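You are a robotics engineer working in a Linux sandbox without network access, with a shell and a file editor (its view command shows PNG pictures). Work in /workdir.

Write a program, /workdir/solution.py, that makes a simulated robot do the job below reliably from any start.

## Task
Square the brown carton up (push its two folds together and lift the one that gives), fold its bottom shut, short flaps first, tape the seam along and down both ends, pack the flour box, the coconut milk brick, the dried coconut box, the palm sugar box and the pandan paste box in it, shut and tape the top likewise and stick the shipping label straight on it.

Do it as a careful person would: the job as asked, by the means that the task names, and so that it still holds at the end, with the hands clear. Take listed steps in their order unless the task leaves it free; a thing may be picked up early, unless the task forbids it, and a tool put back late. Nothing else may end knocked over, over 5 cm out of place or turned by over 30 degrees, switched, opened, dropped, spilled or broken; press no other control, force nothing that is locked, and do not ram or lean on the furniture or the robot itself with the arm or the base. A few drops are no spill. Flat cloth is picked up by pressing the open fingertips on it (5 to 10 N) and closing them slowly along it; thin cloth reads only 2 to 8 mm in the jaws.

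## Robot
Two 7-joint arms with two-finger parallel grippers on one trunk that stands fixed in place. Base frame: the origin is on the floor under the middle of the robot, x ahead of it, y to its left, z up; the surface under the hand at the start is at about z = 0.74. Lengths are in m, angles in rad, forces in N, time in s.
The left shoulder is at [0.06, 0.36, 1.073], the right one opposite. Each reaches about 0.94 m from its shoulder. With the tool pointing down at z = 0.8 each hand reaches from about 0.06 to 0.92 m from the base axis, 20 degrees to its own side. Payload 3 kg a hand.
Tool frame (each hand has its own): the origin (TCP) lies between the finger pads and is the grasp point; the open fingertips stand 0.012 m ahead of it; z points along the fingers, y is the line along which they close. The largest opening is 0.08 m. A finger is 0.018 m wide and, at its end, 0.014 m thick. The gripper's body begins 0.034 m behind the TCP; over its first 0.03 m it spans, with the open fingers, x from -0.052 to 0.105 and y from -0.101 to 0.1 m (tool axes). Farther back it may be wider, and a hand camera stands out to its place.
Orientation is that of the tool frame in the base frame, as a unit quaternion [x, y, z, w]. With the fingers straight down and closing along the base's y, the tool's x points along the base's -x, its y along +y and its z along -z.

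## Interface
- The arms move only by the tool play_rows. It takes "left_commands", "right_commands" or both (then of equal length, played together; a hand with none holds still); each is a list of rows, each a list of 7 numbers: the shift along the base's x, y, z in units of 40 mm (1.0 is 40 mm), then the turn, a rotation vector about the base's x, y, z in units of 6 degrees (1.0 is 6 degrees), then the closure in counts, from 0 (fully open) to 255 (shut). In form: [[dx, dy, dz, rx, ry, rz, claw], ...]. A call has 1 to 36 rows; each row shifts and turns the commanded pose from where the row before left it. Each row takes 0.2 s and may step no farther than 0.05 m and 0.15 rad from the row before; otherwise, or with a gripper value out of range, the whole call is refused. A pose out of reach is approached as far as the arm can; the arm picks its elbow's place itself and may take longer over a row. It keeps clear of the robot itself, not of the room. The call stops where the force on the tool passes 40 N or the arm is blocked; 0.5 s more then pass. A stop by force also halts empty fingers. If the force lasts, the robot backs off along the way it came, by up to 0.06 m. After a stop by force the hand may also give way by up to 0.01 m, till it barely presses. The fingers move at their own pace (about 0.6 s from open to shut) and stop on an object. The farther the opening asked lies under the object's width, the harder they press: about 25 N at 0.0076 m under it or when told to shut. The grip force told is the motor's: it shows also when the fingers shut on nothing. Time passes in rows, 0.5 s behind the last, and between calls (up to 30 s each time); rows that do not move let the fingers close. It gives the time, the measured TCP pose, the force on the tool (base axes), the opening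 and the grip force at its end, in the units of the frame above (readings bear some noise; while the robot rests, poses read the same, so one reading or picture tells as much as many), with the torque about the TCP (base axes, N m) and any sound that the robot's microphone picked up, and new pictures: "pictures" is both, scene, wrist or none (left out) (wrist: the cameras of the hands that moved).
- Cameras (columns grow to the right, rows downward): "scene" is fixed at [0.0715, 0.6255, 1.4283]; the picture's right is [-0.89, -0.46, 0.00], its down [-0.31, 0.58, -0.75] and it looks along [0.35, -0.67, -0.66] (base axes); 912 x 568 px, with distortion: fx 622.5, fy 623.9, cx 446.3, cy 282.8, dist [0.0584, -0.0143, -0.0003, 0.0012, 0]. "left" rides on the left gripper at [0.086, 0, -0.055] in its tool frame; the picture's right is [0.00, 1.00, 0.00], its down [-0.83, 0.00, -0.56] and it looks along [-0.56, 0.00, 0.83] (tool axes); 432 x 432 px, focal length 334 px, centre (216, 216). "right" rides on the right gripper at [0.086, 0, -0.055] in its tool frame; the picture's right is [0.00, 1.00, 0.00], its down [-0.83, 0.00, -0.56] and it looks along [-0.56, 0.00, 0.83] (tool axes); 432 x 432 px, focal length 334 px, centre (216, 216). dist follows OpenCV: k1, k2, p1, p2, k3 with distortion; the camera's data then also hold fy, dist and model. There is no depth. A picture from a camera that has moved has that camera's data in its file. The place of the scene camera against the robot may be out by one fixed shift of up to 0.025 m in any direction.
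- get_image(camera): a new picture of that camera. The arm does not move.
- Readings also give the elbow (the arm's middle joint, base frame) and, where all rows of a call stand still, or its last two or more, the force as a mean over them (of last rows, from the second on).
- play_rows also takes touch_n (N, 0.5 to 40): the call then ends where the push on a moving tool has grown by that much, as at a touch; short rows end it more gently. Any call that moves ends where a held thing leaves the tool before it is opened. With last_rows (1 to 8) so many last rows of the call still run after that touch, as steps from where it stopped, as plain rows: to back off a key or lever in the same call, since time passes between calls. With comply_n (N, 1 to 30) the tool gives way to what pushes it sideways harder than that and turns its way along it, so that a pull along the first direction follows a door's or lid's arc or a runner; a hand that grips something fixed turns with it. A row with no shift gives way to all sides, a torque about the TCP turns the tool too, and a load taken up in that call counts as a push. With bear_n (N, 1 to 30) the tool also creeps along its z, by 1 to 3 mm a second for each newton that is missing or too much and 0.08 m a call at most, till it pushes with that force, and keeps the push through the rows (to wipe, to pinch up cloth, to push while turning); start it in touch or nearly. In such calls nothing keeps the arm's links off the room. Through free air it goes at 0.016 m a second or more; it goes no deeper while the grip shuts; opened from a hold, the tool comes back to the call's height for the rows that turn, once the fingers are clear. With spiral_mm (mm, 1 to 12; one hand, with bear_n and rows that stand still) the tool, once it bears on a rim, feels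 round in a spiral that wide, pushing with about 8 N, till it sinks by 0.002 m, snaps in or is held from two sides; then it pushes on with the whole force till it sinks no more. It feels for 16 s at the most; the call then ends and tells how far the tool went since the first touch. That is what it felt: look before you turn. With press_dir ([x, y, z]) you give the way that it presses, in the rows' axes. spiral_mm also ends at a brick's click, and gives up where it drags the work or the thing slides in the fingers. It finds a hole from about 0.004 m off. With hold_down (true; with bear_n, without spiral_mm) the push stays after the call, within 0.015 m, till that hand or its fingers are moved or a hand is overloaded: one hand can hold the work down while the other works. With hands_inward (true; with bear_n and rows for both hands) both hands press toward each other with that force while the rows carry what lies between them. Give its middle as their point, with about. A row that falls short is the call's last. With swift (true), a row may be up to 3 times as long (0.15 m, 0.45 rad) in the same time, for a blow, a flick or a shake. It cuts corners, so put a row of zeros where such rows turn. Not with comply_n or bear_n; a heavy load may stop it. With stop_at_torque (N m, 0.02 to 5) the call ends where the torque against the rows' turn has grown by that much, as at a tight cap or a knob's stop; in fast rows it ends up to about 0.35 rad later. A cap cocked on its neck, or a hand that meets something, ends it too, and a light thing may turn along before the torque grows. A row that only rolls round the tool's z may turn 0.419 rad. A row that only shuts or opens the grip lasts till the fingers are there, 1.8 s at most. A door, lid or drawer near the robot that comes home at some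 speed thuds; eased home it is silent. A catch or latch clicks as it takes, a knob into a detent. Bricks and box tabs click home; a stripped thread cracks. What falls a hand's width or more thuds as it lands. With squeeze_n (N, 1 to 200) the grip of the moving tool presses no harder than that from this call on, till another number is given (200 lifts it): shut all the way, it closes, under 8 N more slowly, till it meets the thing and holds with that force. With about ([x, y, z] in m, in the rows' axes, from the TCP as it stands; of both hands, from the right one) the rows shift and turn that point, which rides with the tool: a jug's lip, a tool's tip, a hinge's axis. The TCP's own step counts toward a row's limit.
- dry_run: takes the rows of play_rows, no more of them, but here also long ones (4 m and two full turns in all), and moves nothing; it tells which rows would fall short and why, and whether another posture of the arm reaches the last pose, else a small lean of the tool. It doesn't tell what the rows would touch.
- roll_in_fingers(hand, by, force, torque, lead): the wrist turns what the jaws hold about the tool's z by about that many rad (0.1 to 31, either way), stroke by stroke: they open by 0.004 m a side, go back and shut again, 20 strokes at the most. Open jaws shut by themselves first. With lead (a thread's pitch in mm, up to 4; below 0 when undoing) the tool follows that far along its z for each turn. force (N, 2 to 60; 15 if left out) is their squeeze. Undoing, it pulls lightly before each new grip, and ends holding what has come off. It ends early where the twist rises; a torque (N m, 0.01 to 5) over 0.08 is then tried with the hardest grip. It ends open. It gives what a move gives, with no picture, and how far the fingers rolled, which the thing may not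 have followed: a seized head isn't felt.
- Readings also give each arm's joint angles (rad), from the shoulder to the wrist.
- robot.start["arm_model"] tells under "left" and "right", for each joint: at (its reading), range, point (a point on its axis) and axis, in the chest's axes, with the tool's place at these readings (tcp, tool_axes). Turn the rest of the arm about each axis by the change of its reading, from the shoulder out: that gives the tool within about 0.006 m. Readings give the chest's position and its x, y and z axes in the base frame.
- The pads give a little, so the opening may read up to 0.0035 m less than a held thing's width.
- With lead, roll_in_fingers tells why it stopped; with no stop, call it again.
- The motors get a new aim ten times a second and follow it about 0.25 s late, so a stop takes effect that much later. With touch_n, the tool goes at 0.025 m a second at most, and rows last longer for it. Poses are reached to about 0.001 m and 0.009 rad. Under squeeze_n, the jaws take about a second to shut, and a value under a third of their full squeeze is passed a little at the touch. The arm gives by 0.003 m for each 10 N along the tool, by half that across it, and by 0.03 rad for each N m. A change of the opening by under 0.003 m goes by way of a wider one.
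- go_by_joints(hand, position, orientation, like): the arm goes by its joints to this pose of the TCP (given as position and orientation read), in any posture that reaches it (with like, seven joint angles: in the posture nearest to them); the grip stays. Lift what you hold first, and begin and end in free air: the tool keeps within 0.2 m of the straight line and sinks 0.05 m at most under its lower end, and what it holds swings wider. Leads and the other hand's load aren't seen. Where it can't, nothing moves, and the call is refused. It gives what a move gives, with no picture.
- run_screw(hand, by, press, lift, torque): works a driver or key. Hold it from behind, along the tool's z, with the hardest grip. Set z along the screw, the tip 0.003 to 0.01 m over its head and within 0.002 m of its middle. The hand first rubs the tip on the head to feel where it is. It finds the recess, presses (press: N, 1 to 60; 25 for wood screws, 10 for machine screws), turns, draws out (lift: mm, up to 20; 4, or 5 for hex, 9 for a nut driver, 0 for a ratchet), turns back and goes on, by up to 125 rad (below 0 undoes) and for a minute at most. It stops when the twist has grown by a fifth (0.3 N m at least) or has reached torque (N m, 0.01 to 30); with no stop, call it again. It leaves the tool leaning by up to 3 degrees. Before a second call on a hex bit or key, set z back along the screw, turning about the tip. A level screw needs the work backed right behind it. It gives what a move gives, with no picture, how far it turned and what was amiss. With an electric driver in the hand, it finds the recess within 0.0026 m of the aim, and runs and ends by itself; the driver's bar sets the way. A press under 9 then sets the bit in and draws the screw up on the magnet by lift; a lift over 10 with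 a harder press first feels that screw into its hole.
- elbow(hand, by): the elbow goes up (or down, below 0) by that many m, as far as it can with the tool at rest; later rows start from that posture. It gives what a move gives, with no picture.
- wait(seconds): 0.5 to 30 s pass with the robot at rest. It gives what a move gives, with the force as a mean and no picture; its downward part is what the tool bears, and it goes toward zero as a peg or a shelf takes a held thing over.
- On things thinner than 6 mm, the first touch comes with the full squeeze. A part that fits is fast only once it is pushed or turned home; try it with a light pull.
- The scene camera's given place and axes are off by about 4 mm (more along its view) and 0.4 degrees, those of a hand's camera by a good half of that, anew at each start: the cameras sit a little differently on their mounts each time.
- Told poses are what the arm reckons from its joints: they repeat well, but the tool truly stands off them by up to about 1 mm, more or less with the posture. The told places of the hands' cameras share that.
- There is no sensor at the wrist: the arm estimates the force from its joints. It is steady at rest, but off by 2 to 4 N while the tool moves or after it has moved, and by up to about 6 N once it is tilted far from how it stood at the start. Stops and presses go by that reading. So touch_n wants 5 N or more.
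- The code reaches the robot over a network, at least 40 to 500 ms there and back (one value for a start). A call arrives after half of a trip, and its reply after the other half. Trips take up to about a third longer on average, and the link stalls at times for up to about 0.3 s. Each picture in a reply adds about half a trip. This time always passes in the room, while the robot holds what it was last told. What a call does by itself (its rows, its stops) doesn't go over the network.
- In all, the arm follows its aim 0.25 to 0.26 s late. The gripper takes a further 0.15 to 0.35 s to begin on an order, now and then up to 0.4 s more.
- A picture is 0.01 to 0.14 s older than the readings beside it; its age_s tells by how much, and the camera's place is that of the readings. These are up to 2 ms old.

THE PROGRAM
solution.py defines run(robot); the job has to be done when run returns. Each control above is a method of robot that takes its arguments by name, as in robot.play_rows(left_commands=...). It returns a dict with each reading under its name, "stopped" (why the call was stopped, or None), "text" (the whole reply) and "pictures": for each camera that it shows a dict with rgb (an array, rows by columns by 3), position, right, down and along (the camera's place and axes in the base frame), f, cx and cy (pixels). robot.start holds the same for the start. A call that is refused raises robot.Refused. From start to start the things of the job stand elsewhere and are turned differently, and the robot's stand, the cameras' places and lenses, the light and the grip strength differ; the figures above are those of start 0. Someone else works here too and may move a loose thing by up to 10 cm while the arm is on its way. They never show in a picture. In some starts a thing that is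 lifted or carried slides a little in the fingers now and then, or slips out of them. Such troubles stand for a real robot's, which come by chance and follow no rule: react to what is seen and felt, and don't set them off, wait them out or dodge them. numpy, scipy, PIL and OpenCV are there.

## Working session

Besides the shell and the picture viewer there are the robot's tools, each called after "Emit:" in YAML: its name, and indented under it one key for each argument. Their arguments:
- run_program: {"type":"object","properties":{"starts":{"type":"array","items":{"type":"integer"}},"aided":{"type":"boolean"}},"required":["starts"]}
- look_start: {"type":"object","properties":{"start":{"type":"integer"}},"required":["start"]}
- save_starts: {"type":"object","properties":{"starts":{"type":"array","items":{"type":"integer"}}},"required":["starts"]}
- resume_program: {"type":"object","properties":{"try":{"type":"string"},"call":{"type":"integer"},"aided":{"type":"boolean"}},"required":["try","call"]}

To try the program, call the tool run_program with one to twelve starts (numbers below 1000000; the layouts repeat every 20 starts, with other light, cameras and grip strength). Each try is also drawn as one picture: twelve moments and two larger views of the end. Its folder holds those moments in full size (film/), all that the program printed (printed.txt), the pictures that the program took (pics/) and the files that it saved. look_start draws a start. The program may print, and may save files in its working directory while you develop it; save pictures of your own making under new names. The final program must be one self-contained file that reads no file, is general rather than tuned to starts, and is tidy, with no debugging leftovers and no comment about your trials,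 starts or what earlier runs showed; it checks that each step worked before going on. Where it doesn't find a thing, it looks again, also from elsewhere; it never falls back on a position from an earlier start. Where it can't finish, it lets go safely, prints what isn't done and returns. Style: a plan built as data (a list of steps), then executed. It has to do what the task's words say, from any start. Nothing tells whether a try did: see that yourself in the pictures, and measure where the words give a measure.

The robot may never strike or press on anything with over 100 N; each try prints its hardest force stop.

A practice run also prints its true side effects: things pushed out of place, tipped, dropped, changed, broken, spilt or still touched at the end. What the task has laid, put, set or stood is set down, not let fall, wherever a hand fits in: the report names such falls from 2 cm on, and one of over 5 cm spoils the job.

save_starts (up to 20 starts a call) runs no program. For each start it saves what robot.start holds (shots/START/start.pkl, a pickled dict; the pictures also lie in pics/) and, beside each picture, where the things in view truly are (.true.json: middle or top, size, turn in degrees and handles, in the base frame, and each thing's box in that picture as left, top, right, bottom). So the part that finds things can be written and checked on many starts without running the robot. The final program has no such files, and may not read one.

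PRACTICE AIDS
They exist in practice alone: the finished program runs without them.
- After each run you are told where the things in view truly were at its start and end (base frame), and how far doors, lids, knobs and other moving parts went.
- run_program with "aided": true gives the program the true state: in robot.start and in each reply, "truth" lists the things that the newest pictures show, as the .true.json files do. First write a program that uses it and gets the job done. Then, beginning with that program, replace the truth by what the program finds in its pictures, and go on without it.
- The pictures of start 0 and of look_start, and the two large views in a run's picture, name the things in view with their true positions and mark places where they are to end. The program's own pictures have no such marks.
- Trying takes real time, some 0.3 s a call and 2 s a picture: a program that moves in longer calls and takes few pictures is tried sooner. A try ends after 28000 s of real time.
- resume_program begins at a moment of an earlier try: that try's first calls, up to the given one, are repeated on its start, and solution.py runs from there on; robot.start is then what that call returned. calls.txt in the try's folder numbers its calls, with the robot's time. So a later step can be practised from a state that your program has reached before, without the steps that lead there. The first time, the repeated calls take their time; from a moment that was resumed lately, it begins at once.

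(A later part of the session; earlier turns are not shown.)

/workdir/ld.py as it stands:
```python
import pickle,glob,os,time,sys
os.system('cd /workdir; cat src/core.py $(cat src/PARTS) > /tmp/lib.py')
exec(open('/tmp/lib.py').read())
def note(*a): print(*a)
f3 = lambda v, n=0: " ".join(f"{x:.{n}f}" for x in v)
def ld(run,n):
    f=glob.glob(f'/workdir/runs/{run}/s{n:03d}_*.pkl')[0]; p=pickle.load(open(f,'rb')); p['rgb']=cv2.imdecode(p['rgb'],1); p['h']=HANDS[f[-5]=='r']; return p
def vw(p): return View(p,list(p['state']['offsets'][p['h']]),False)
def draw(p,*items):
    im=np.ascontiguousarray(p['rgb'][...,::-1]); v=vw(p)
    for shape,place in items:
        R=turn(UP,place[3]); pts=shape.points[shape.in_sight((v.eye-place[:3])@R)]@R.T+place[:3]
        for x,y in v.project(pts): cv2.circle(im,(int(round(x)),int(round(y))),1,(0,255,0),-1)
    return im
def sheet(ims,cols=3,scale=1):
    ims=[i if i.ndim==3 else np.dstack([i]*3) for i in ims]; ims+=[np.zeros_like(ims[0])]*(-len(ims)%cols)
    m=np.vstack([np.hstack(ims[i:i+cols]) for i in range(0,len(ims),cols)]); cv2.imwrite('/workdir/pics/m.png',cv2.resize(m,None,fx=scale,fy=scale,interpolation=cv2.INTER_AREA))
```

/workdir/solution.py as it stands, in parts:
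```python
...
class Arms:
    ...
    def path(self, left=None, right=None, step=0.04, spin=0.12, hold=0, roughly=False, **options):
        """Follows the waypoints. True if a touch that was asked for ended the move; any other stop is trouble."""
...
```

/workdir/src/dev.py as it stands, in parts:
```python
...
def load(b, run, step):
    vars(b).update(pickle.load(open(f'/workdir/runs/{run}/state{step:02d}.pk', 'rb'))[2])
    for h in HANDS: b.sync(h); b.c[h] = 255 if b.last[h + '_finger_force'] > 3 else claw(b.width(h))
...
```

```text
truly, at the start (base frame, m): brown carton middle [0.531, -0.1, 0.742], turned -88.0 degrees; flour box middle [0.605, 0.11, 0.76], turned -105.0 degrees; brown carton inside top [0.486, -0.101, 0.828], turned -88.0 degrees; coconut milk brick middle [0.468, 0.104, 0.758], turned 115.0 degrees; dried coconut box middle [0.778, -0.045, 0.759], turned -89.0 degrees; palm sugar box middle [0.747, -0.161, 0.757], turned -101.0 degrees; pandan paste box middle [0.518, 0.242, 0.757], turned 15.0 degrees; shipping label middle [0.742, 0.184, 0.815], turned -97.0 degrees; wooden pusher middle [0.603, 0.325, 0.781], turned -90.0 degrees; label feeder middle [0.768, 0.181, 0.777], turned -97.0 degrees; brown carton back bottom flap middle [0.443, -0.273, 0.752], turned to 0.0 degrees (shut 90.0, open 0.0); brown carton back wall middle [0.536, -0.27, 0.752], turned to 178.0 degrees (shut 90.0, open 0.0); brown carton right bottom flap middle [0.448, -0.308, 0.745], turned to -0.0 degrees (shut 90.0, open 0.0); brown carton right wall middle [0.537, -0.305, 0.745], turned to 2.0 degrees (shut 90.0, open 0.0); brown carton left top flap middle [0.62, -0.062, 0.749], turned to 0.0 degrees (shut 90.0, open 0.0); brown carton back top flap middle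 [0.63, -0.267, 0.752], turned to 0.0 degrees (shut 90.0, open 0.0)
truly, at the end (base frame, m): brown carton middle [0.58, -0.063, 0.792], turned -49.0 degrees; shipping label middle [0.547, -0.092, 0.845], turned -140.0 degrees; crank handle middle [0.491, 0.376, 0.753], turned 0.0 degrees; brown carton back top flap middle [0.481, -0.148, 0.843], turned to 89.9 degrees (shut 90.0, open 0.0); wooden pusher middle [0.603, 0.325, 0.781], turned -90.0 degrees; brown carton right top flap middle [0.566, -0.179, 0.839], turned to 89.9 degrees (shut 90.0, open 0.0); brown carton back wall middle [0.448, -0.176, 0.792], turned to 90.1 degrees (shut 90.0, open 0.0); red tape gun middle [0.604, -0.484, 0.769], turned 13.0 degrees; brown carton right wall middle [0.594, -0.212, 0.792], turned to 89.9 degrees (shut 90.0, open 0.0); brown carton front top flap middle [0.547, -0.091, 0.843], turned to 90.2 degrees (shut 90.0, open 0.0); pinned roller middle [0.544, 0.57, 0.763], turned 180.0 degrees; brown carton left top flap middle [0.462, -0.06, 0.839], turned to 89.9 degrees (shut 90.0, open 0.0)
truly, parts that move: brown carton back bottom flap turns from 90 (shut) to 0 (open) degrees: 0 at the start, 0 to 90.3 on the way, 90 at the end; brown carton back wall turns from 90 (shut) to 0 (open) degrees: 178 at the start, 47.2 to 178 on the way, 90.1 at the end; brown carton right bottom flap turns from 90 (shut) to 0 (open) degrees: -0 at the start, -0 to 111.1 on the way, 89.7 at the end; brown carton right wall turns from 90 (shut) to 0 (open) degrees: 2 at the start, 2 to 132.8 on the way, 89.9 at the end; brown carton left top flap turns from 90 (shut) to 0 (open) degrees: 0 at the start, -17.1 to 103.5 on the way, 89.9 at the end; brown carton back top flap turns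 from 90 (shut) to 0 (open) degrees: 0 at the start, 0 to 90.3 on the way, 89.9 at the end; brown carton left bottom flap turns from 90 (shut) to 0 (open) degrees: 0 at the start, 0 to 113 on the way, 89.7 at the end; brown carton front bottom flap turns from 90 (shut) to 0 (open) degrees: 0 at the start, 0 to 90.3 on the way, 90 at the end

start 144: the program ran to its end; ended at 1438 s after 467 calls; force stops 0; side effects: none; picture: runs/083_start144/film.png
truly, at the start (base frame, m): brown carton middle [0.518, -0.104, 0.742], turned -90.0 degrees; flour box middle [0.556, 0.106, 0.76], turned 20.0 degrees; brown carton inside top [0.473, -0.104, 0.828], turned -90.0 degrees; coconut milk brick middle [0.492, 0.274, 0.758], turned -14.0 degrees; dried coconut box middle [0.75, 0.028, 0.759], turned -112.0 degrees; palm sugar box middle [0.741, -0.165, 0.757], turned 2.0 degrees; pandan paste box middle [0.663, 0.21, 0.757], turned -151.0 degrees; shipping label middle [0.79, 0.185, 0.815], turned -59.0 degrees; brown carton left wall middle [0.518, -0.068, 0.749], turned to 2.0 degrees (shut 90.0, open 0.0); brown carton back wall middle [0.518, -0.273, 0.752], turned to 178.0 degrees (shut 90.0, open 0.0); brown carton front bottom flap middle [0.424, -0.104, 0.742], turned to 0.0 degrees (shut 90.0, open 0.0); brown carton left bottom flap middle [0.428, -0.069, 0.749], turned to 0.0 degrees (shut 90.0, open 0.0); brown carton back bottom flap middle [0.424, -0.274, 0.752], turned to 0.0 degrees (shut 90.0, open 0.0); wooden pusher middle [0.603, 0.325, 0.781], turned -90.0 degrees; brown carton left top flap middle [0.608, -0.068, 0.749], turned to 0.0 degrees (shut 90.0, open 0.0); brown carton front top flap middle [0.612, -0.103,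 0.742], turned to 0.0 degrees (shut 90.0, open 0.0)
truly, at the end (base frame, m): brown carton middle [0.579, -0.063, 0.792], turned -49.0 degrees; shipping label middle [0.549, -0.095, 0.845], turned -139.0 degrees; crank handle middle [0.491, 0.376, 0.753], turned 0.0 degrees; thumb nut middle [0.463, 0.473, 0.754], turned 90.0 degrees; brown carton back top flap middle [0.481, -0.148, 0.843], turned to 89.9 degrees (shut 90.0, open 0.0); brown carton right top flap middle [0.565, -0.179, 0.839], turned to 89.9 degrees (shut 90.0, open 0.0); brown carton back wall middle [0.448, -0.177, 0.792], turned to 90.1 degrees (shut 90.0, open 0.0); thumb nut middle [0.463, 0.535, 0.754], turned 90.0 degrees; brown carton right wall middle [0.593, -0.212, 0.792], turned to 89.9 degrees (shut 90.0, open 0.0); red tape gun middle [0.651, -0.477, 0.769], turned 14.0 degrees; brown carton front top flap middle [0.546, -0.091, 0.843], turned to 90.2 degrees (shut 90.0, open 0.0); bearing block middle [0.468, 0.605, 0.762], turned -90.0 degrees; pinned roller middle [0.544, 0.57, 0.763], turned 180.0 degrees; brown carton left top flap middle [0.462, -0.06, 0.839], turned to 89.9 degrees (shut 90.0, open 0.0); brown carton back bottom flap middle [0.481, -0.148, 0.742], turned to 90.0 degrees (shut 90.0, open 0.0)
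truly, parts that move: brown carton left wall turns from 90 (shut) to 0 (open) degrees: 2 at the start, 2 to 118.6 on the way, 89.9 at the end; brown carton back wall turns from 90 (shut) to 0 (open) degrees: 178 at the start, 47.1 to 178 on the way, 90.1 at the end; brown carton front bottom flap turns from 90 (shut) to 0 (open) degrees: 0 at the start, 0 to 90.3 on the way, 90 at the end; brown carton left bottom flap turns from 90 (shut) to 0 (open) degrees: 0 at the start, 0 to 112.7 on the way, 89.7 at the end; brown carton back bottom flap turns from 90 (shut) to 0 (open) degrees: 0 at the start, 0 to 90.3 on the way, 90 at the end; brown carton left top flap turns from 90 (shut) to 0 (open) degrees: 0 at the start, 0 to 105.4 on the way, 89.9 at the end; brown carton front top flap turns from 90 (shut) to 0 (open) degrees: 0 at the start, -0.4 to 90.3 on the way, 90.2 at the end; brown carton right top flap turns from 90 (shut) to 0 (open) degrees: -0 at the start, -1.5 to 104.1 on the way, 89.9 at the end

start 155: the program ran to its end; ended at 1314 s after 476 calls; force stops 0; side effects: none; picture: runs/083_start155/film.png
truly, at the start (base frame, m): brown carton middle [0.422, 0.001, 0.742], turned -88.0 degrees; flour box middle [0.41, 0.194, 0.76], turned -149.0 degrees; brown carton inside top [0.378, -0.001, 0.828], turned -88.0 degrees; coconut milk brick middle [0.4, 0.323, 0.758], turned -96.0 degrees; dried coconut box middle [0.61, 0.089, 0.759], turned -82.0 degrees; palm sugar box middle [0.668, -0.136, 0.757], turned -88.0 degrees; pandan paste box middle [0.599, 0.252, 0.757], turned 89.0 degrees; shipping label middle [0.688, 0.222, 0.815], turned -88.0 degrees; wooden pusher middle [0.503, 0.425, 0.781], turned -90.0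 degrees; crank handle middle [0.391, 0.476, 0.753], turned 0.0 degrees; brown carton back top flap middle [0.522, -0.166, 0.752], turned to 0.0 degrees (shut 90.0, open 0.0); brown carton right top flap middle [0.519, -0.201, 0.745], turned to -0.0 degrees (shut 90.0, open 0.0); brown carton back wall middle [0.428, -0.169, 0.752], turned to 178.0 degrees (shut 90.0, open 0.0); brown carton right wall middle [0.429, -0.204, 0.745], turned to 2.0 degrees (shut 90.0, open 0.0); label feeder middle [0.714, 0.223, 0.777], turned -88.0 degrees; brown carton left wall middle [0.421, 0.036, 0.749], turned to 2.0 degrees (shut 90.0, open 0.0)
truly, at the end (base frame, m): brown carton middle [0.498, -0.044, 0.792], turned -49.0 degrees; shipping label middle [0.468, -0.077, 0.845], turned -138.0 degrees; red tape gun middle [0.486, -0.376, 0.769], turned 13.0 degrees; wooden pusher middle [0.503, 0.425, 0.781], turned -90.0 degrees; crank handle middle [0.391, 0.476, 0.753], turned 0.0 degrees; brown carton right top flap middle [0.484, -0.16, 0.839], turned to 90.0 degrees (shut 90.0, open 0.0); brown carton back top flap middle [0.399, -0.13, 0.843], turned to 90.0 degrees (shut 90.0, open 0.0); brown carton right wall middle [0.512, -0.193, 0.792], turned to 89.9 degrees (shut 90.0, open 0.0); brown carton back wall middle [0.367, -0.158, 0.792], turned to 90.1 degrees (shut 90.0, open 0.0); thumb nut middle [0.363, 0.573, 0.754], turned 90.0 degrees; red checked napkin middle [0.505, -0.664, 0.763], its own corners [[0.505, -0.57, 0.741], [0.605, -0.627, 0.741], [0.534, -0.714, 0.744], [0.414, -0.649, 0.741]], 19% lying open; brown carton front top flap middle [0.465, -0.072, 0.843], turned to 90.2 degrees (shut 90.0, open 0.0); thumb nut middle [0.363, 0.635, 0.754],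 turned 90.0 degrees; brown carton left top flap middle [0.381, -0.041, 0.839], turned to 90.0 degrees (shut 90.0, open 0.0); brown carton back bottom flap middle [0.399, -0.13, 0.742], turned to 90.0 degrees (shut 90.0, open 0.0); brown carton left wall middle [0.352, -0.009, 0.792], turned to 89.9 degrees (shut 90.0, open 0.0)
truly, parts that move: brown carton back top flap turns from 90 (shut) to 0 (open) degrees: 0 at the start, 0 to 90.3 on the way, 90 at the end; brown carton right top flap turns from 90 (shut) to 0 (open) degrees: -0 at the start, -1.5 to 104.8 on the way, 90 at the end; brown carton back wall turns from 90 (shut) to 0 (open) degrees: 178 at the start, 46.8 to 178 on the way, 90.1 at the end; brown carton right wall turns from 90 (shut) to 0 (open) degrees: 2 at the start, 2 to 133.2 on the way, 89.9 at the end; brown carton left wall turns from 90 (shut) to 0 (open) degrees: 2 at the start, 2 to 119 on the way, 89.9 at the end; brown carton back bottom flap turns from 90 (shut) to 0 (open) degrees: 0 at the start, 0 to 90.3 on the way, 90 at the end; brown carton left bottom flap turns from 90 (shut) to 0 (open) degrees: 0 at the start, 0 to 112.5 on the way, 89.7 at the end; brown carton right bottom flap turns from 90 (shut) to 0 (open) degrees: -0 at the start, -0 to 113.3 on the way, 89.7 at the end
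```

```bash
cd /workdir; cat rp.py; cat ends.py; ls runs/083_start141/pics | wc -l; ls runs/083_start141/pics | grep png | tr '\n' ' '; ls runs/083_start141; cat runs/083_start141/pics/$(ls runs/083_start141/pics | grep json | tail -1)
```

```text
import json, glob, os, sys
exec(open('/workdir/ld.py').read())
def pics(run):
    out=[]; offs={h:[] for h in HANDS}
    for f in sorted(glob.glob(f'/workdir/runs/{run}/pics/*.png')):
        if '000_' in f: continue
        p=json.load(open(f[:-4]+'.json')); p['rgb']=cv2.imread(f)[...,::-1]; p['h']='left' if 'left' in f else 'right'; p['n']=os.path.basename(f)[:-4]
        out.append(p)
    for h in HANDS:
        for p in [p for p in out if p['h']==h][:2]: View(p,offs[h],True)
    for p in out: p['state']={'offsets':offs}
    return out
def survey(run):
    P=pics(run); V=[vw(p) for p in P[:4]]
    b=Worker.__new__(Worker); b.sizes=dict(BOXES); b.packed={}; b.roll=0; b.flaps=[[0,0],[0,0]]; b.shear=2; b.places={}; b.troubled=False; b.held=None
    b.places['carton'],s=fit(V[:2],b.shape('carton'),[0.48,-0.03,TABLE,-90],0.17,30,0.008); x,y=b.places['carton'][:2]
    b.front=table_edge(V[:1],(x-0.26,x-0.08),(y+0.16,0.45),-1); b.back=table_edge(V[1:2],(b.front+0.39,b.front+0.47),(-0.22,-0.02),1)
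    b.places['pusher']=fit(V[:1],pusher_shape(),[x,y+0.4,TABLE,-90],0.2,20,0.007)[0]
    for name in [*BOXES,'gun','label']:
        b.places[name]=max((fit([v],b.shape(name),[b.front+0.23,v.eye[1],TABLE,0],0.26,90 if name in BOXES else 70,0.009) for v in V),key=lambda f:f[1])[0]
    b.shear=90; b.roll=90; b.flaps=[[90,90],[0,0]]
    return b,{p['n'][:3]:p for p in P}
def refit(b,name,*ps,reach=0.12):
    pl,s=fit([vw(p) for p in ps],b.shape(name),b.places[name],reach,90 if name in BOXES else 10,0.006); b.places[name]=pl; print('  ',ps[0]['n'],name,f3(pl[:2]*1000),round(pl[3]),round(s,2))
def tell(b,name):
    way,room=b.best_grasp(name); pose=over_box(b.places[name],b.sizes[name],*way[1:])
    H=np.vstack([hand_hull(pose,b.opening(name)),wrist_hull(way[0],pose)]); o=''
    for bl in b.blocks([name]):
        d=distance(H[:,None],*bl)
        if d.min()<.02: o+=f" [{f3(bl[0][:2]*1000)}: {d.min()*1000:.0f} at {f3((H[d.argmin()]-pose[0])@pose[1]*1000)}]"
    print('   way',way[0],f3(way[1:4]),way[4:],'room',round(room*1000),'reach',round(np.linalg.norm(pose[0]-pose[1][:,2]*WRIST-SHOULDER[way[0]]),3),o)
"""python3 ends.py RUN: the end walls and the top in the last two pictures of each try"""
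import sys,glob,cv2,numpy as np
rows=[]
runs=sorted(glob.glob(f'/workdir/runs/{sys.argv[1]}_start*'))
cells=[]
for r in runs:
    fs=sorted(glob.glob(r+'/pics/*.png'))[-2:]
    if len(sys.argv)>2 and r.endswith('107'): fs=[r+'/pics/575_left.png',r+'/pics/576_right.png']
    ims=[cv2.imread(f) for f in fs]
    g=lambda im:np.clip(im*(110/np.median(im[130:280,150:280].mean(2))),0,255).astype(np.uint8)
    top=cv2.resize(g(ims[0])[70:310,105:325],(220,240))
    e=np.vstack([cv2.resize(g(im)[80:128,176:256],(200,120),interpolation=cv2.INTER_CUBIC) for im in ims])
    c=np.hstack([top,e]); cv2.putText(c,r.split('start')[1],(2,16),0,.6,(255,255,255),2); cells.append(c)
cells+=[np.zeros_like(cells[0])]*(-len(cells)%3)
cv2.imwrite('/workdir/pics/m.png',np.vstack([np.hstack(cells[i:i+3]) for i in range(0,len(cells),3)]))
126
000_left.png 000_right.png 000_scene.png 002_left.png 003_right.png 006_left.png 007_right.png 010_left.png 011_right.png 032_right.png 047_right.png 052_left.png 053_right.png 068_left.png 069_right.png 079_left.png 080_right.png 095_left.png 096_right.png 111_left.png 112_right.png 115_right.png 124_left.png 174_left.png 175_right.png 180_left.png 181_right.png 192_left.png 193_right.png 209_left.png 210_right.png 221_left.png 222_right.png 232_left.png 233_right.png 237_left.png 260_left.png 262_left.png 286_left.png 289_right.png 309_right.png 311_right.png 334_right.png 338_left.png 355_left.png 357_left.png 358_right.png 370_left.png 371_right.png 380_left.png 381_right.png 394_left.png 395_right.png 414_left.png 415_right.png 417_right.png 425_left.png 472_left.png 473_right.png 477_left.png 483_left.png 503_left.png 505_right.png calls.txt
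film
film.png
pics
printed.txt
solution.py
{"position": [0.5888, -0.2858, 1.1475], "right": [-0.7478, -0.6639, 0.0001], "down": [-0.5483, 0.6177, 0.5639], "along": [-0.3745, 0.4215, -0.8259], "f": 333.7, "cx": 216.0, "cy": 216.0, "age_s": 0.027}
```

```bash
cd /workdir; cat > chk.py <<'EOF'
import sys,glob,cv2,json,os,numpy as np
cells=[]
g=lambda im:np.clip(im*(110/np.median(im[130:280,150:280].mean(2))),0,255).astype(np.uint8)
for r in sorted(glob.glob(f'/workdir/runs/{sys.argv[1]}_start*')):
    fs=[f for f in sorted(glob.glob(r+'/pics/*.png'),key=lambda f:int(os.path.basename(f).split('_')[0])) if '000_' not in f]
    n=[int(os.path.basename(f).split('_')[0]) for f in fs]; J=[json.load(open(f[:-4]+'.json')) for f in fs]
    k=next(i for i in range(1,len(fs)) if n[i]-n[i-1]>32 and 'left' in fs[i] and 'right' in fs[i+1] and 'left' in fs[i-1])
    ins=[i for i,j in enumerate(J) if abs(j['position'][2]-1.172)<.006 and j['along'][2]<-.98][-1]
    ims=[g(cv2.imread(fs[i])) for i in (k,k+1)]
    a=cv2.resize(ims[0][40:330,85:345],(143,160)); e=np.vstack([cv2.resize(im[60:140,166:266],(100,80),interpolation=cv2.INTER_CUBIC) for im in ims])
    im=cv2.imread(fs[ins])[126:306,96:336]; im=np.clip((im/255.)**.7*255*1.1,0,255).astype(np.uint8)
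    c=np.vstack([np.hstack([a,e,np.zeros((160,77,3),np.uint8)]),cv2.resize(im,(320,240),interpolation=cv2.INTER_CUBIC)]); cv2.putText(c,r.split('start')[1],(250,40),0,.8,(255,255,255),2); cells.append(c)
cells+=[np.zeros_like(cells[0])]*(-len(cells)%4)
cv2.imwrite('/workdir/pics/m2.png',np.vstack([np.hstack(cells[i:i+4]) for i in range(0,len(cells),4)]))
EOF
python3 chk.py 083; python3 ends.py 083; cmp solution.py runs/083_start141/solution.py && echo same
```

```text
same
```

View /workdir/pics/m2.png

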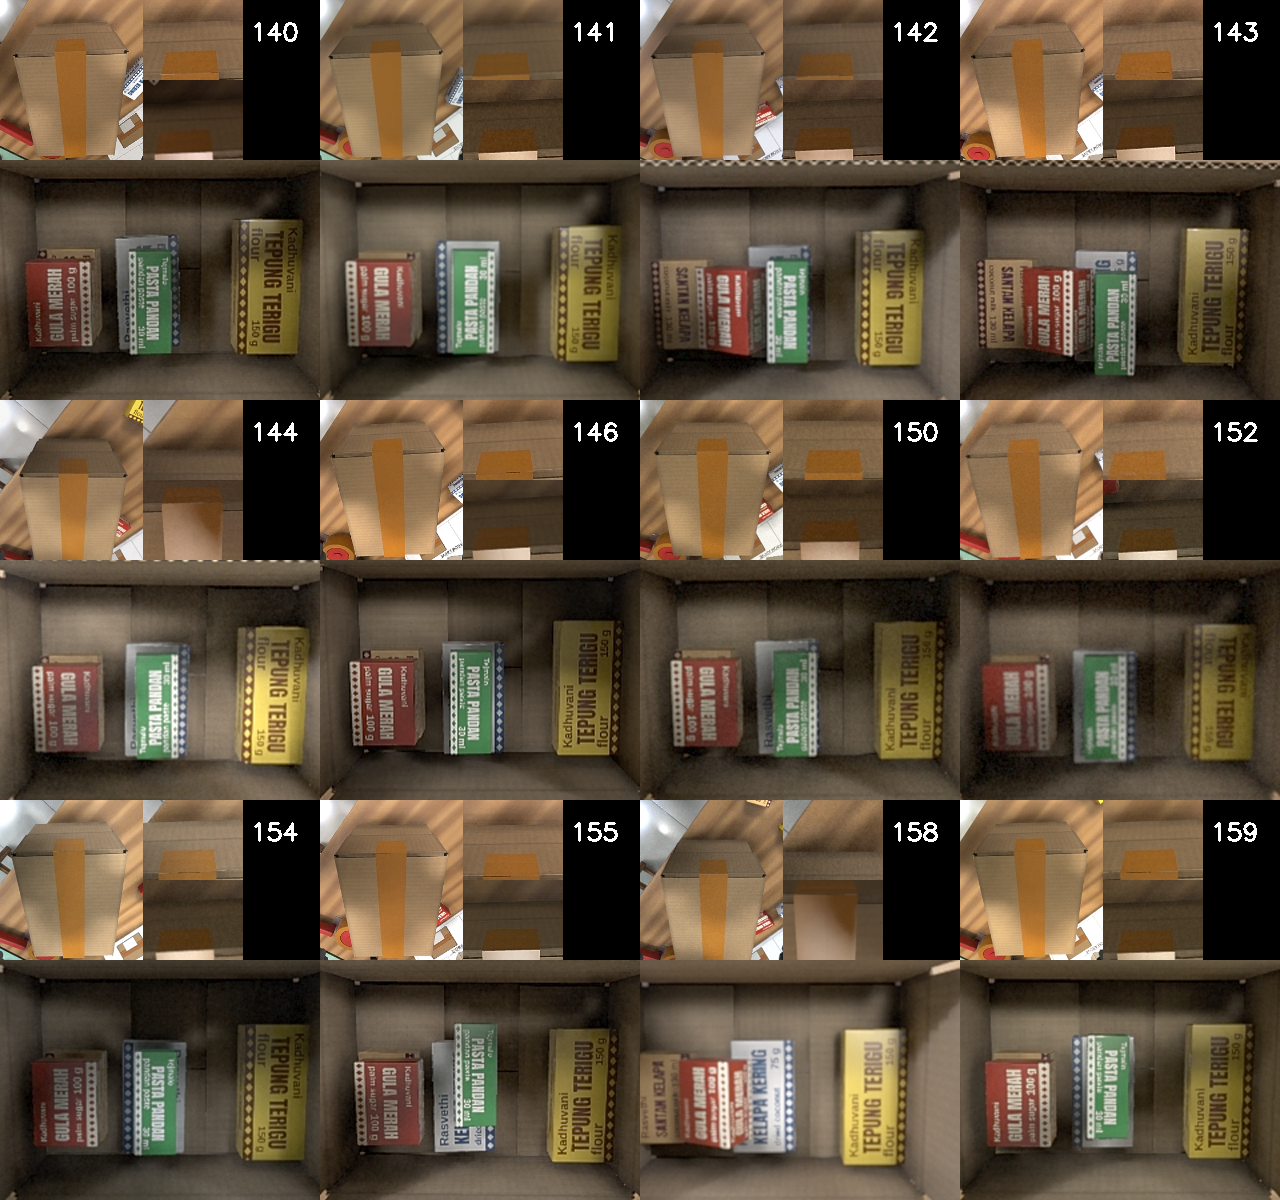

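View /workdir/pics/m.png

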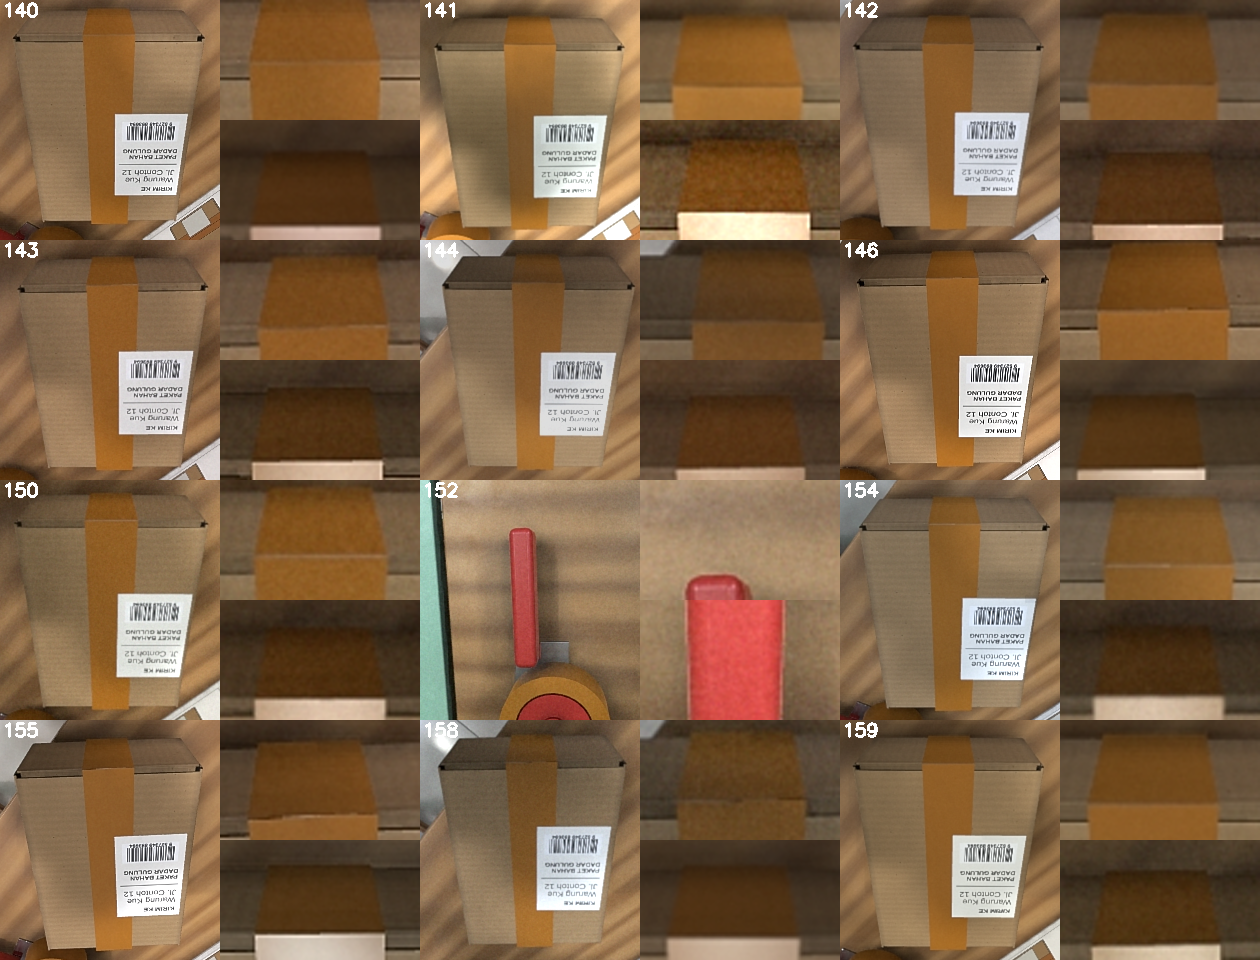

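```bash
cd /workdir; python3 - <<'EOF'
import glob,cv2,json,os,numpy as np
def fs(s): return [f for f in sorted(glob.glob(f'runs/083_start{s}/pics/*.png')) if '000_' not in f]
F=fs(158); J=[json.load(open(f[:-4]+'.json')) for f in F]
i=[i for i,j in enumerate(J) if abs(j['position'][2]-1.172)<.006 and j['along'][2]<-.98][-1]
sel=F[i:i+6]+fs(152)[-14:]
ims=[]
for f in sel:
    im=cv2.resize(cv2.imread(f),(256,256),interpolation=cv2.INTER_AREA); cv2.putText(im,f.split('start')[1][:3]+' '+os.path.basename(f)[:5],(2,14),0,.5,(0,255,255),1); ims.append(im)
cv2.imwrite('pics/m.png',np.vstack([np.hstack(ims[i:i+5]) for i in range(0,20,5)]))
EOF
cat runs/083_start152/printed.txt
```

```text
pack the dried coconut box: stopped in row 2 (left hand): the held thing left the tool
tape the top: stopped in row 8 (right hand): the held thing left the tool
tape the top: stopped in row 18 (right hand): the held thing left the tool
```

View /workdir/pics/m.png

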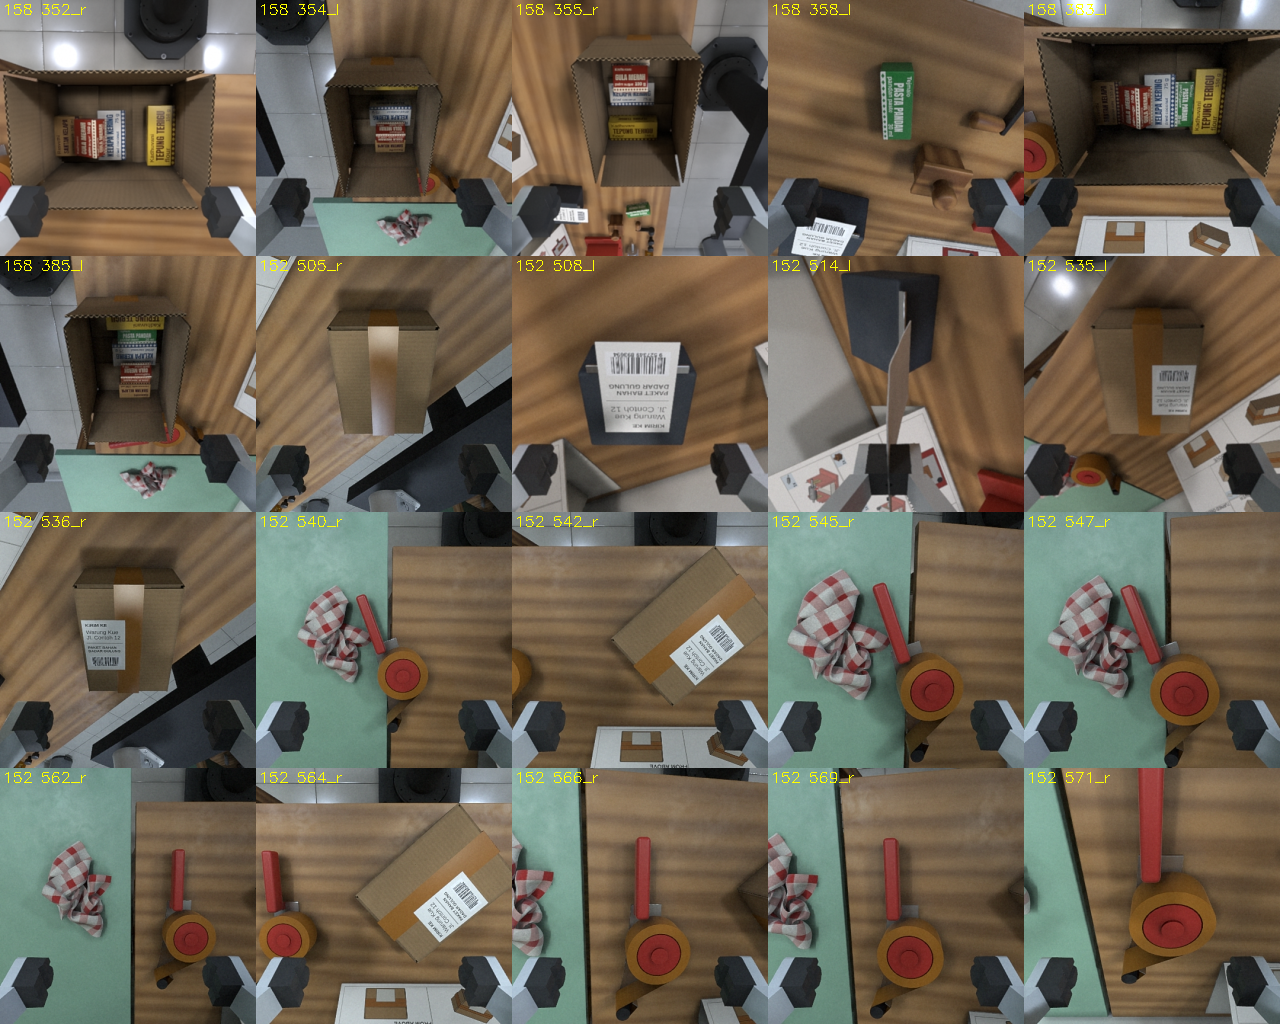

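View /workdir/runs/083_start152/film.png

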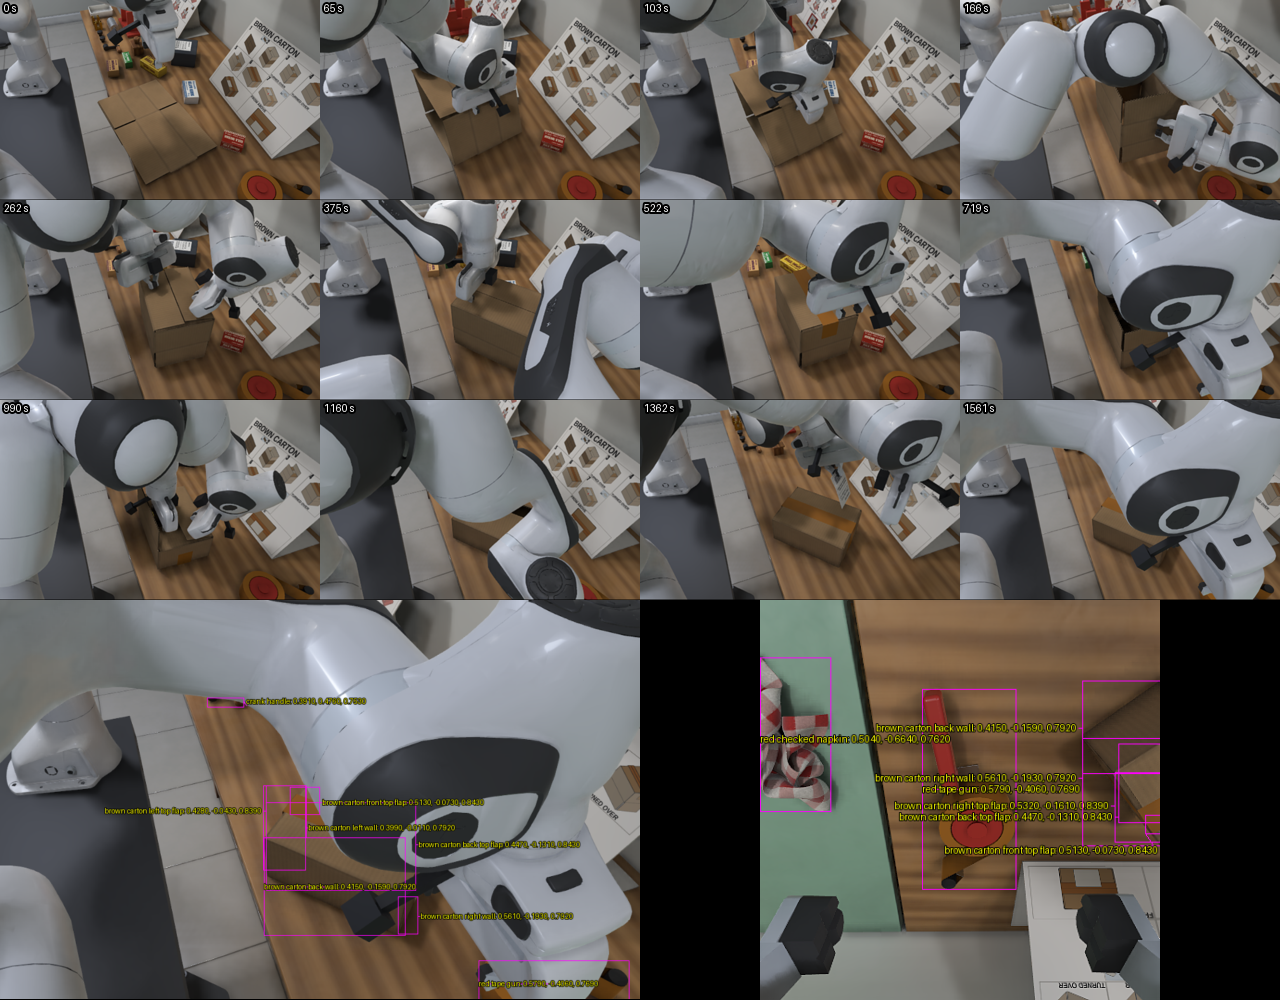

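```bash
cd /workdir; cmp solution.py bak/083/final.py
```

```text
(no output)
```

Emit:
run_program:
  starts: [165,167,168,169,171,173,176,177,160,163,166,170]

```text
start 165: the program ran to its end; ended at 1463 s after 492 calls; force stops 0; side effects: none; picture: runs/084_start165/film.png
truly, at the start (base frame, m): brown carton middle [0.533, 0.0, 0.742], turned -90.0 degrees; flour box middle [0.493, 0.22, 0.76], turned 167.0 degrees; brown carton inside top [0.488, 0.0, 0.828], turned -90.0 degrees; coconut milk brick middle [0.47, 0.333, 0.758], turned -83.0 degrees; dried coconut box middle [0.721, 0.045, 0.759], turned -92.0 degrees; palm sugar box middle [0.729, -0.176, 0.757], turned 72.0 degrees; pandan paste box middle [0.602, 0.15, 0.757], turned -180.0 degrees; shipping label middle [0.653, 0.29, 0.815], turned -90.0 degrees; brown carton back wall middle [0.533, -0.17, 0.752], turned to 178.0 degrees (shut 90.0, open 0.0); label feeder middle [0.679, 0.29, 0.777], turned -90.0 degrees; brown carton back top flap middle [0.627, -0.17, 0.752], turned to 0.0 degrees (shut 90.0, open 0.0); brown carton right wall middle [0.533, -0.205, 0.745], turned to 2.0 degrees (shut 90.0, open 0.0); wooden pusher middle [0.553, 0.425, 0.781], turned -90.0 degrees; brown carton back bottom flap middle [0.439, -0.17, 0.752], turned to 0.0 degrees (shut 90.0, open 0.0); brown carton right top flap middle [0.623, -0.205, 0.745], turned to -0.0 degrees (shut 90.0, open 0.0); brown carton right bottom flap middle [0.443, -0.205, 0.745], turned to -0.0 degrees (shut 90.0, open 0.0)
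truly, at the end (base frame, m): brown carton middle [0.553, -0.062, 0.792], turned -48.0 degrees; shipping label middle [0.526, -0.097, 0.846], turned -138.0 degrees; red tape gun middle [0.562, -0.421, 0.769], turned 11.0 degrees; wooden pusher middle [0.553, 0.425, 0.781], turned -90.0 degrees; brown carton right top flap middle [0.54, -0.179, 0.839], turned to 89.9 degrees (shut 90.0, open 0.0); brown carton back top flap middle [0.455, -0.149, 0.843], turned to 89.9 degrees (shut 90.0, open 0.0); crank handle middle [0.44, 0.476, 0.753], turned 0.0 degrees; brown carton back wall middle [0.423, -0.178, 0.792], turned to 90.1 degrees (shut 90.0, open 0.0); brown carton right wall middle [0.569, -0.211, 0.792], turned to 89.9 degrees (shut 90.0, open 0.0); thumb nut middle [0.413, 0.573, 0.754], turned 90.0 degrees; brown carton front top flap middle [0.521, -0.091, 0.843], turned to 90.2 degrees (shut 90.0, open 0.0); label feeder middle [0.679, 0.29, 0.777], turned -90.0 degrees; red checked napkin middle [0.555, -0.664, 0.763], its own corners [[0.555, -0.569, 0.741], [0.655, -0.627, 0.741], [0.585, -0.714, 0.744], [0.465, -0.648, 0.741]], 19% lying open; brown carton left top flap middle [0.436, -0.061, 0.839], turned to 89.9 degrees (shut 90.0, open 0.0); brown carton back bottom flap middle [0.455, -0.149, 0.742], turned to 90.0 degrees (shut 90.0, open 0.0); thumb nut middle [0.413, 0.635, 0.754], turned 90.0 degrees
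truly, parts that move: brown carton back wall turns from 90 (shut) to 0 (open) degrees: 178 at the start, 47.1 to 178 on the way, 90.1 at the end; brown carton back top flap turns from 90 (shut) to 0 (open) degrees: 0 at the start, 0 to 90.3 on the way, 89.9 at the end; brown carton right wall turns from 90 (shut) to 0 (open) degrees: 2 at the start, 2 to 132.9 on the way, 89.9 at the end; brown carton back bottom flap turns from 90 (shut) to 0 (open) degrees: 0 at the start, 0 to 90.3 on the way, 90 at the end; brown carton right top flap turns from 90 (shut) to 0 (open) degrees: -0 at the start, -1.5 to 104.4 on the way, 89.9 at the end; brown carton right bottom flap turns from 90 (shut) to 0 (open) degrees: -0 at the start, -0 to 110.9 on the way, 89.7 at the end; brown carton left bottom flap turns from 90 (shut) to 0 (open) degrees: 0 at the start, 0 to 113.7 on the way, 89.7 at the end; brown carton left wall turns from 90 (shut) to 0 (open) degrees: 2 at the start, 2 to 119 on the way, 89.9 at the end

start 167: the program ran to its end; ended at 1282 s after 462 calls; force stops 0; side effects: none; picture: runs/084_start167/film.png
truly, at the start (base frame, m): brown carton middle [0.433, -0.049, 0.742], turned -93.0 degrees; flour box middle [0.463, 0.167, 0.76], turned 174.0 degrees; brown carton inside top [0.388, -0.046, 0.828], turned -93.0 degrees; coconut milk brick middle [0.472, 0.273, 0.758], turned 147.0 degrees; dried coconut box middle [0.663, -0.008, 0.759], turned -99.0 degrees; palm sugar box middle [0.662, -0.243, 0.757], turned -94.0 degrees; pandan paste box middle [0.644, 0.097, 0.757], turned -15.0 degrees; shipping label middle [0.619, 0.264, 0.815], turned -105.0 degrees; wooden pusher middle [0.503, 0.375, 0.781], turned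 -90.0 degrees; carton leaflet middle [0.827, -0.112, 0.873], turned -89.0 degrees; label feeder middle [0.644, 0.258, 0.777], turned -105.0 degrees; brown carton back top flap middle [0.519, -0.223, 0.752], turned to 0.0 degrees (shut 90.0, open 0.0); crank handle middle [0.39, 0.426, 0.753], turned 0.0 degrees; brown carton right top flap middle [0.513, -0.258, 0.745], turned to -0.0 degrees (shut 90.0, open 0.0); brown carton front top flap middle [0.527, -0.053, 0.742], turned to 0.0 degrees (shut 90.0, open 0.0); brown carton back wall middle [0.425, -0.218, 0.752], turned to 178.0 degrees (shut 90.0, open 0.0)
truly, at the end (base frame, m): brown carton middle [0.547, -0.066, 0.792], turned -48.0 degrees; shipping label middle [0.52, -0.1, 0.845], turned -138.0 degrees; wooden pusher middle [0.503, 0.375, 0.781], turned -90.0 degrees; red tape gun middle [0.517, -0.478, 0.769], turned 11.0 degrees; crank handle middle [0.39, 0.426, 0.753], turned 0.0 degrees; brown carton right top flap middle [0.534, -0.182, 0.839], turned to 89.9 degrees (shut 90.0, open 0.0); brown carton back top flap middle [0.449, -0.153, 0.843], turned to 90.0 degrees (shut 90.0, open 0.0); brown carton back wall middle [0.417, -0.181, 0.792], turned to 90.0 degrees (shut 90.0, open 0.0); thumb nut middle [0.363, 0.523, 0.754], turned 90.0 degrees; brown carton right wall middle [0.563, -0.215, 0.792], turned to 90.0 degrees (shut 90.0, open 0.0); label feeder middle [0.643, 0.258, 0.777], turned -105.0 degrees; thumb nut middle [0.363, 0.585, 0.754], turned 90.0 degrees; brown carton front top flap middle [0.515, -0.095, 0.843], turned to 90.2 degrees (shut 90.0, open 0.0); brown carton left top flap middle [0.43, -0.065, 0.839], turned to 89.9 degrees (shut 90.0, open 0.0); brown carton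 back bottom flap middle [0.449, -0.153, 0.742], turned to 90.0 degrees (shut 90.0, open 0.0); pinned roller middle [0.444, 0.62, 0.763], turned -180.0 degrees
truly, parts that move: brown carton back top flap turns from 90 (shut) to 0 (open) degrees: 0 at the start, -0.4 to 90.3 on the way, 90 at the end; brown carton right top flap turns from 90 (shut) to 0 (open) degrees: -0 at the start, -1.5 to 107.8 on the way, 89.9 at the end; brown carton front top flap turns from 90 (shut) to 0 (open) degrees: 0 at the start, -0.9 to 90.3 on the way, 90.2 at the end; brown carton back wall turns from 90 (shut) to 0 (open) degrees: 178 at the start, 47.2 to 178 on the way, 90 at the end; brown carton back bottom flap turns from 90 (shut) to 0 (open) degrees: 0 at the start, 0 to 90.3 on the way, 90 at the end; brown carton left wall turns from 90 (shut) to 0 (open) degrees: 2 at the start, 2 to 118.9 on the way, 90 at the end; brown carton right wall turns from 90 (shut) to 0 (open) degrees: 2 at the start, 2 to 132.8 on the way, 90 at the end; brown carton front bottom flap turns from 90 (shut) to 0 (open) degrees: 0 at the start, 0 to 90.3 on the way, 90 at the end

start 168: the program ran to its end; ended at 1452 s after 508 calls; force stops 0; side effects: none; picture: runs/084_start168/film.png
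truly, at the start (base frame, m): brown carton middle [0.583, -0.1, 0.742], turned -90.0 degrees; flour box middle [0.577, 0.158, 0.76], turned 115.0 degrees; brown carton inside top [0.538, -0.1, 0.828], turned -90.0 degrees; coconut milk brick middle [0.461, 0.242, 0.758], turned 30.0 degrees; dried coconut box middle [0.771, -0.055, 0.759], turned -92.0 degrees; palm sugar box middle [0.771, -0.295, 0.757], turned -87.0 degrees; pandan paste box middle [0.711, 0.087, 0.757], turned -15.0 degrees; shipping label middle [0.703, 0.19, 0.815], turned -90.0 degrees; wooden pusher middle [0.603, 0.325, 0.781], turned -90.0 degrees; label feeder middle [0.729, 0.19, 0.777], turned -90.0 degrees; crank handle middle [0.491, 0.376, 0.753], turned 0.0 degrees; brown carton back wall middle [0.583, -0.27, 0.752], turned to 178.0 degrees (shut 90.0, open 0.0); brown carton back top flap middle [0.677, -0.27, 0.752], turned to 0.0 degrees (shut 90.0, open 0.0); brown carton left bottom flap middle [0.493, -0.065, 0.749], turned to 0.0 degrees (shut 90.0, open 0.0); brown carton right wall middle [0.583, -0.305, 0.745], turned to 2.0 degrees (shut 90.0, open 0.0); brown carton left wall middle [0.583, -0.065, 0.749], turned to 2.0 degrees (shut 90.0, open 0.0)
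truly, at the end (base frame, m): brown carton middle [0.579, -0.062, 0.792], turned -49.0 degrees; shipping label middle [0.55, -0.097, 0.845], turned -139.0 degrees; crank handle middle [0.491, 0.376, 0.753], turned 0.0 degrees; thumb nut middle [0.463, 0.473, 0.754], turned 90.0 degrees; brown carton back top flap middle [0.481, -0.148, 0.843], turned to 89.9 degrees (shut 90.0, open 0.0); brown carton right top flap middle [0.566, -0.179, 0.839], turned to 89.9 degrees (shut 90.0, open 0.0); brown carton back wall middle [0.449, -0.177, 0.792], turned to 90.2 degrees (shut 90.0, open 0.0); thumb nut middle [0.463, 0.535, 0.754], turned 90.0 degrees; red tape gun middle [0.616, -0.519, 0.769], turned 11.0 degrees; brown carton right wall middle [0.594, -0.211, 0.792], turned to 89.8 degrees (shut 90.0, open 0.0); brown carton front top flap middle [0.547, -0.091, 0.843], turned to 90.2 degrees (shut 90.0, open 0.0); bearing block middle [0.468, 0.605, 0.762], turned -90.0 degrees; pinned roller middle [0.544, 0.57, 0.763], turned 180.0 degrees; brown carton left top flap middle [0.462, -0.06, 0.839], turned to 89.9 degrees (shut 90.0, open 0.0); brown carton back bottom flap middle [0.481, -0.148, 0.742], turned to 90.0 degrees (shut 90.0, open 0.0)
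truly, parts that move: brown carton back wall turns from 90 (shut) to 0 (open) degrees: 178 at the start, 46.9 to 178 on the way, 90.2 at the end; brown carton back top flap turns from 90 (shut) to 0 (open) degrees: 0 at the start, 0 to 90.3 on the way, 89.9 at the end; brown carton left bottom flap turns from 90 (shut) to 0 (open) degrees: 0 at the start, 0 to 112.5 on the way, 89.7 at the end; brown carton right wall turns from 90 (shut) to 0 (open) degrees: 2 at the start, 2 to 133.1 on the way, 89.8 at the end; brown carton left wall turns from 90 (shut) to 0 (open) degrees: 2 at the start, 2 to 118.4 on the way, 89.8 at the end; brown carton front bottom flap turns from 90 (shut) to 0 (open) degrees: 0 at the start, 0 to 90.3 on the way, 90 at the end; brown carton left top flap turns from 90 (shut) to 0 (open) degrees: 0 at the start, -18.5 to 102.5 on the way, 89.9 at the end; brown carton right top flap turns from 90 (shut) to 0 (open) degrees: -0 at the start, -1.5 to 105.9 on the way, 89.9 at the end

start 169: the program ran to its end; ended at 1362 s after 484 calls; force stops 0; side effects: none; picture: runs/084_start169/film.png
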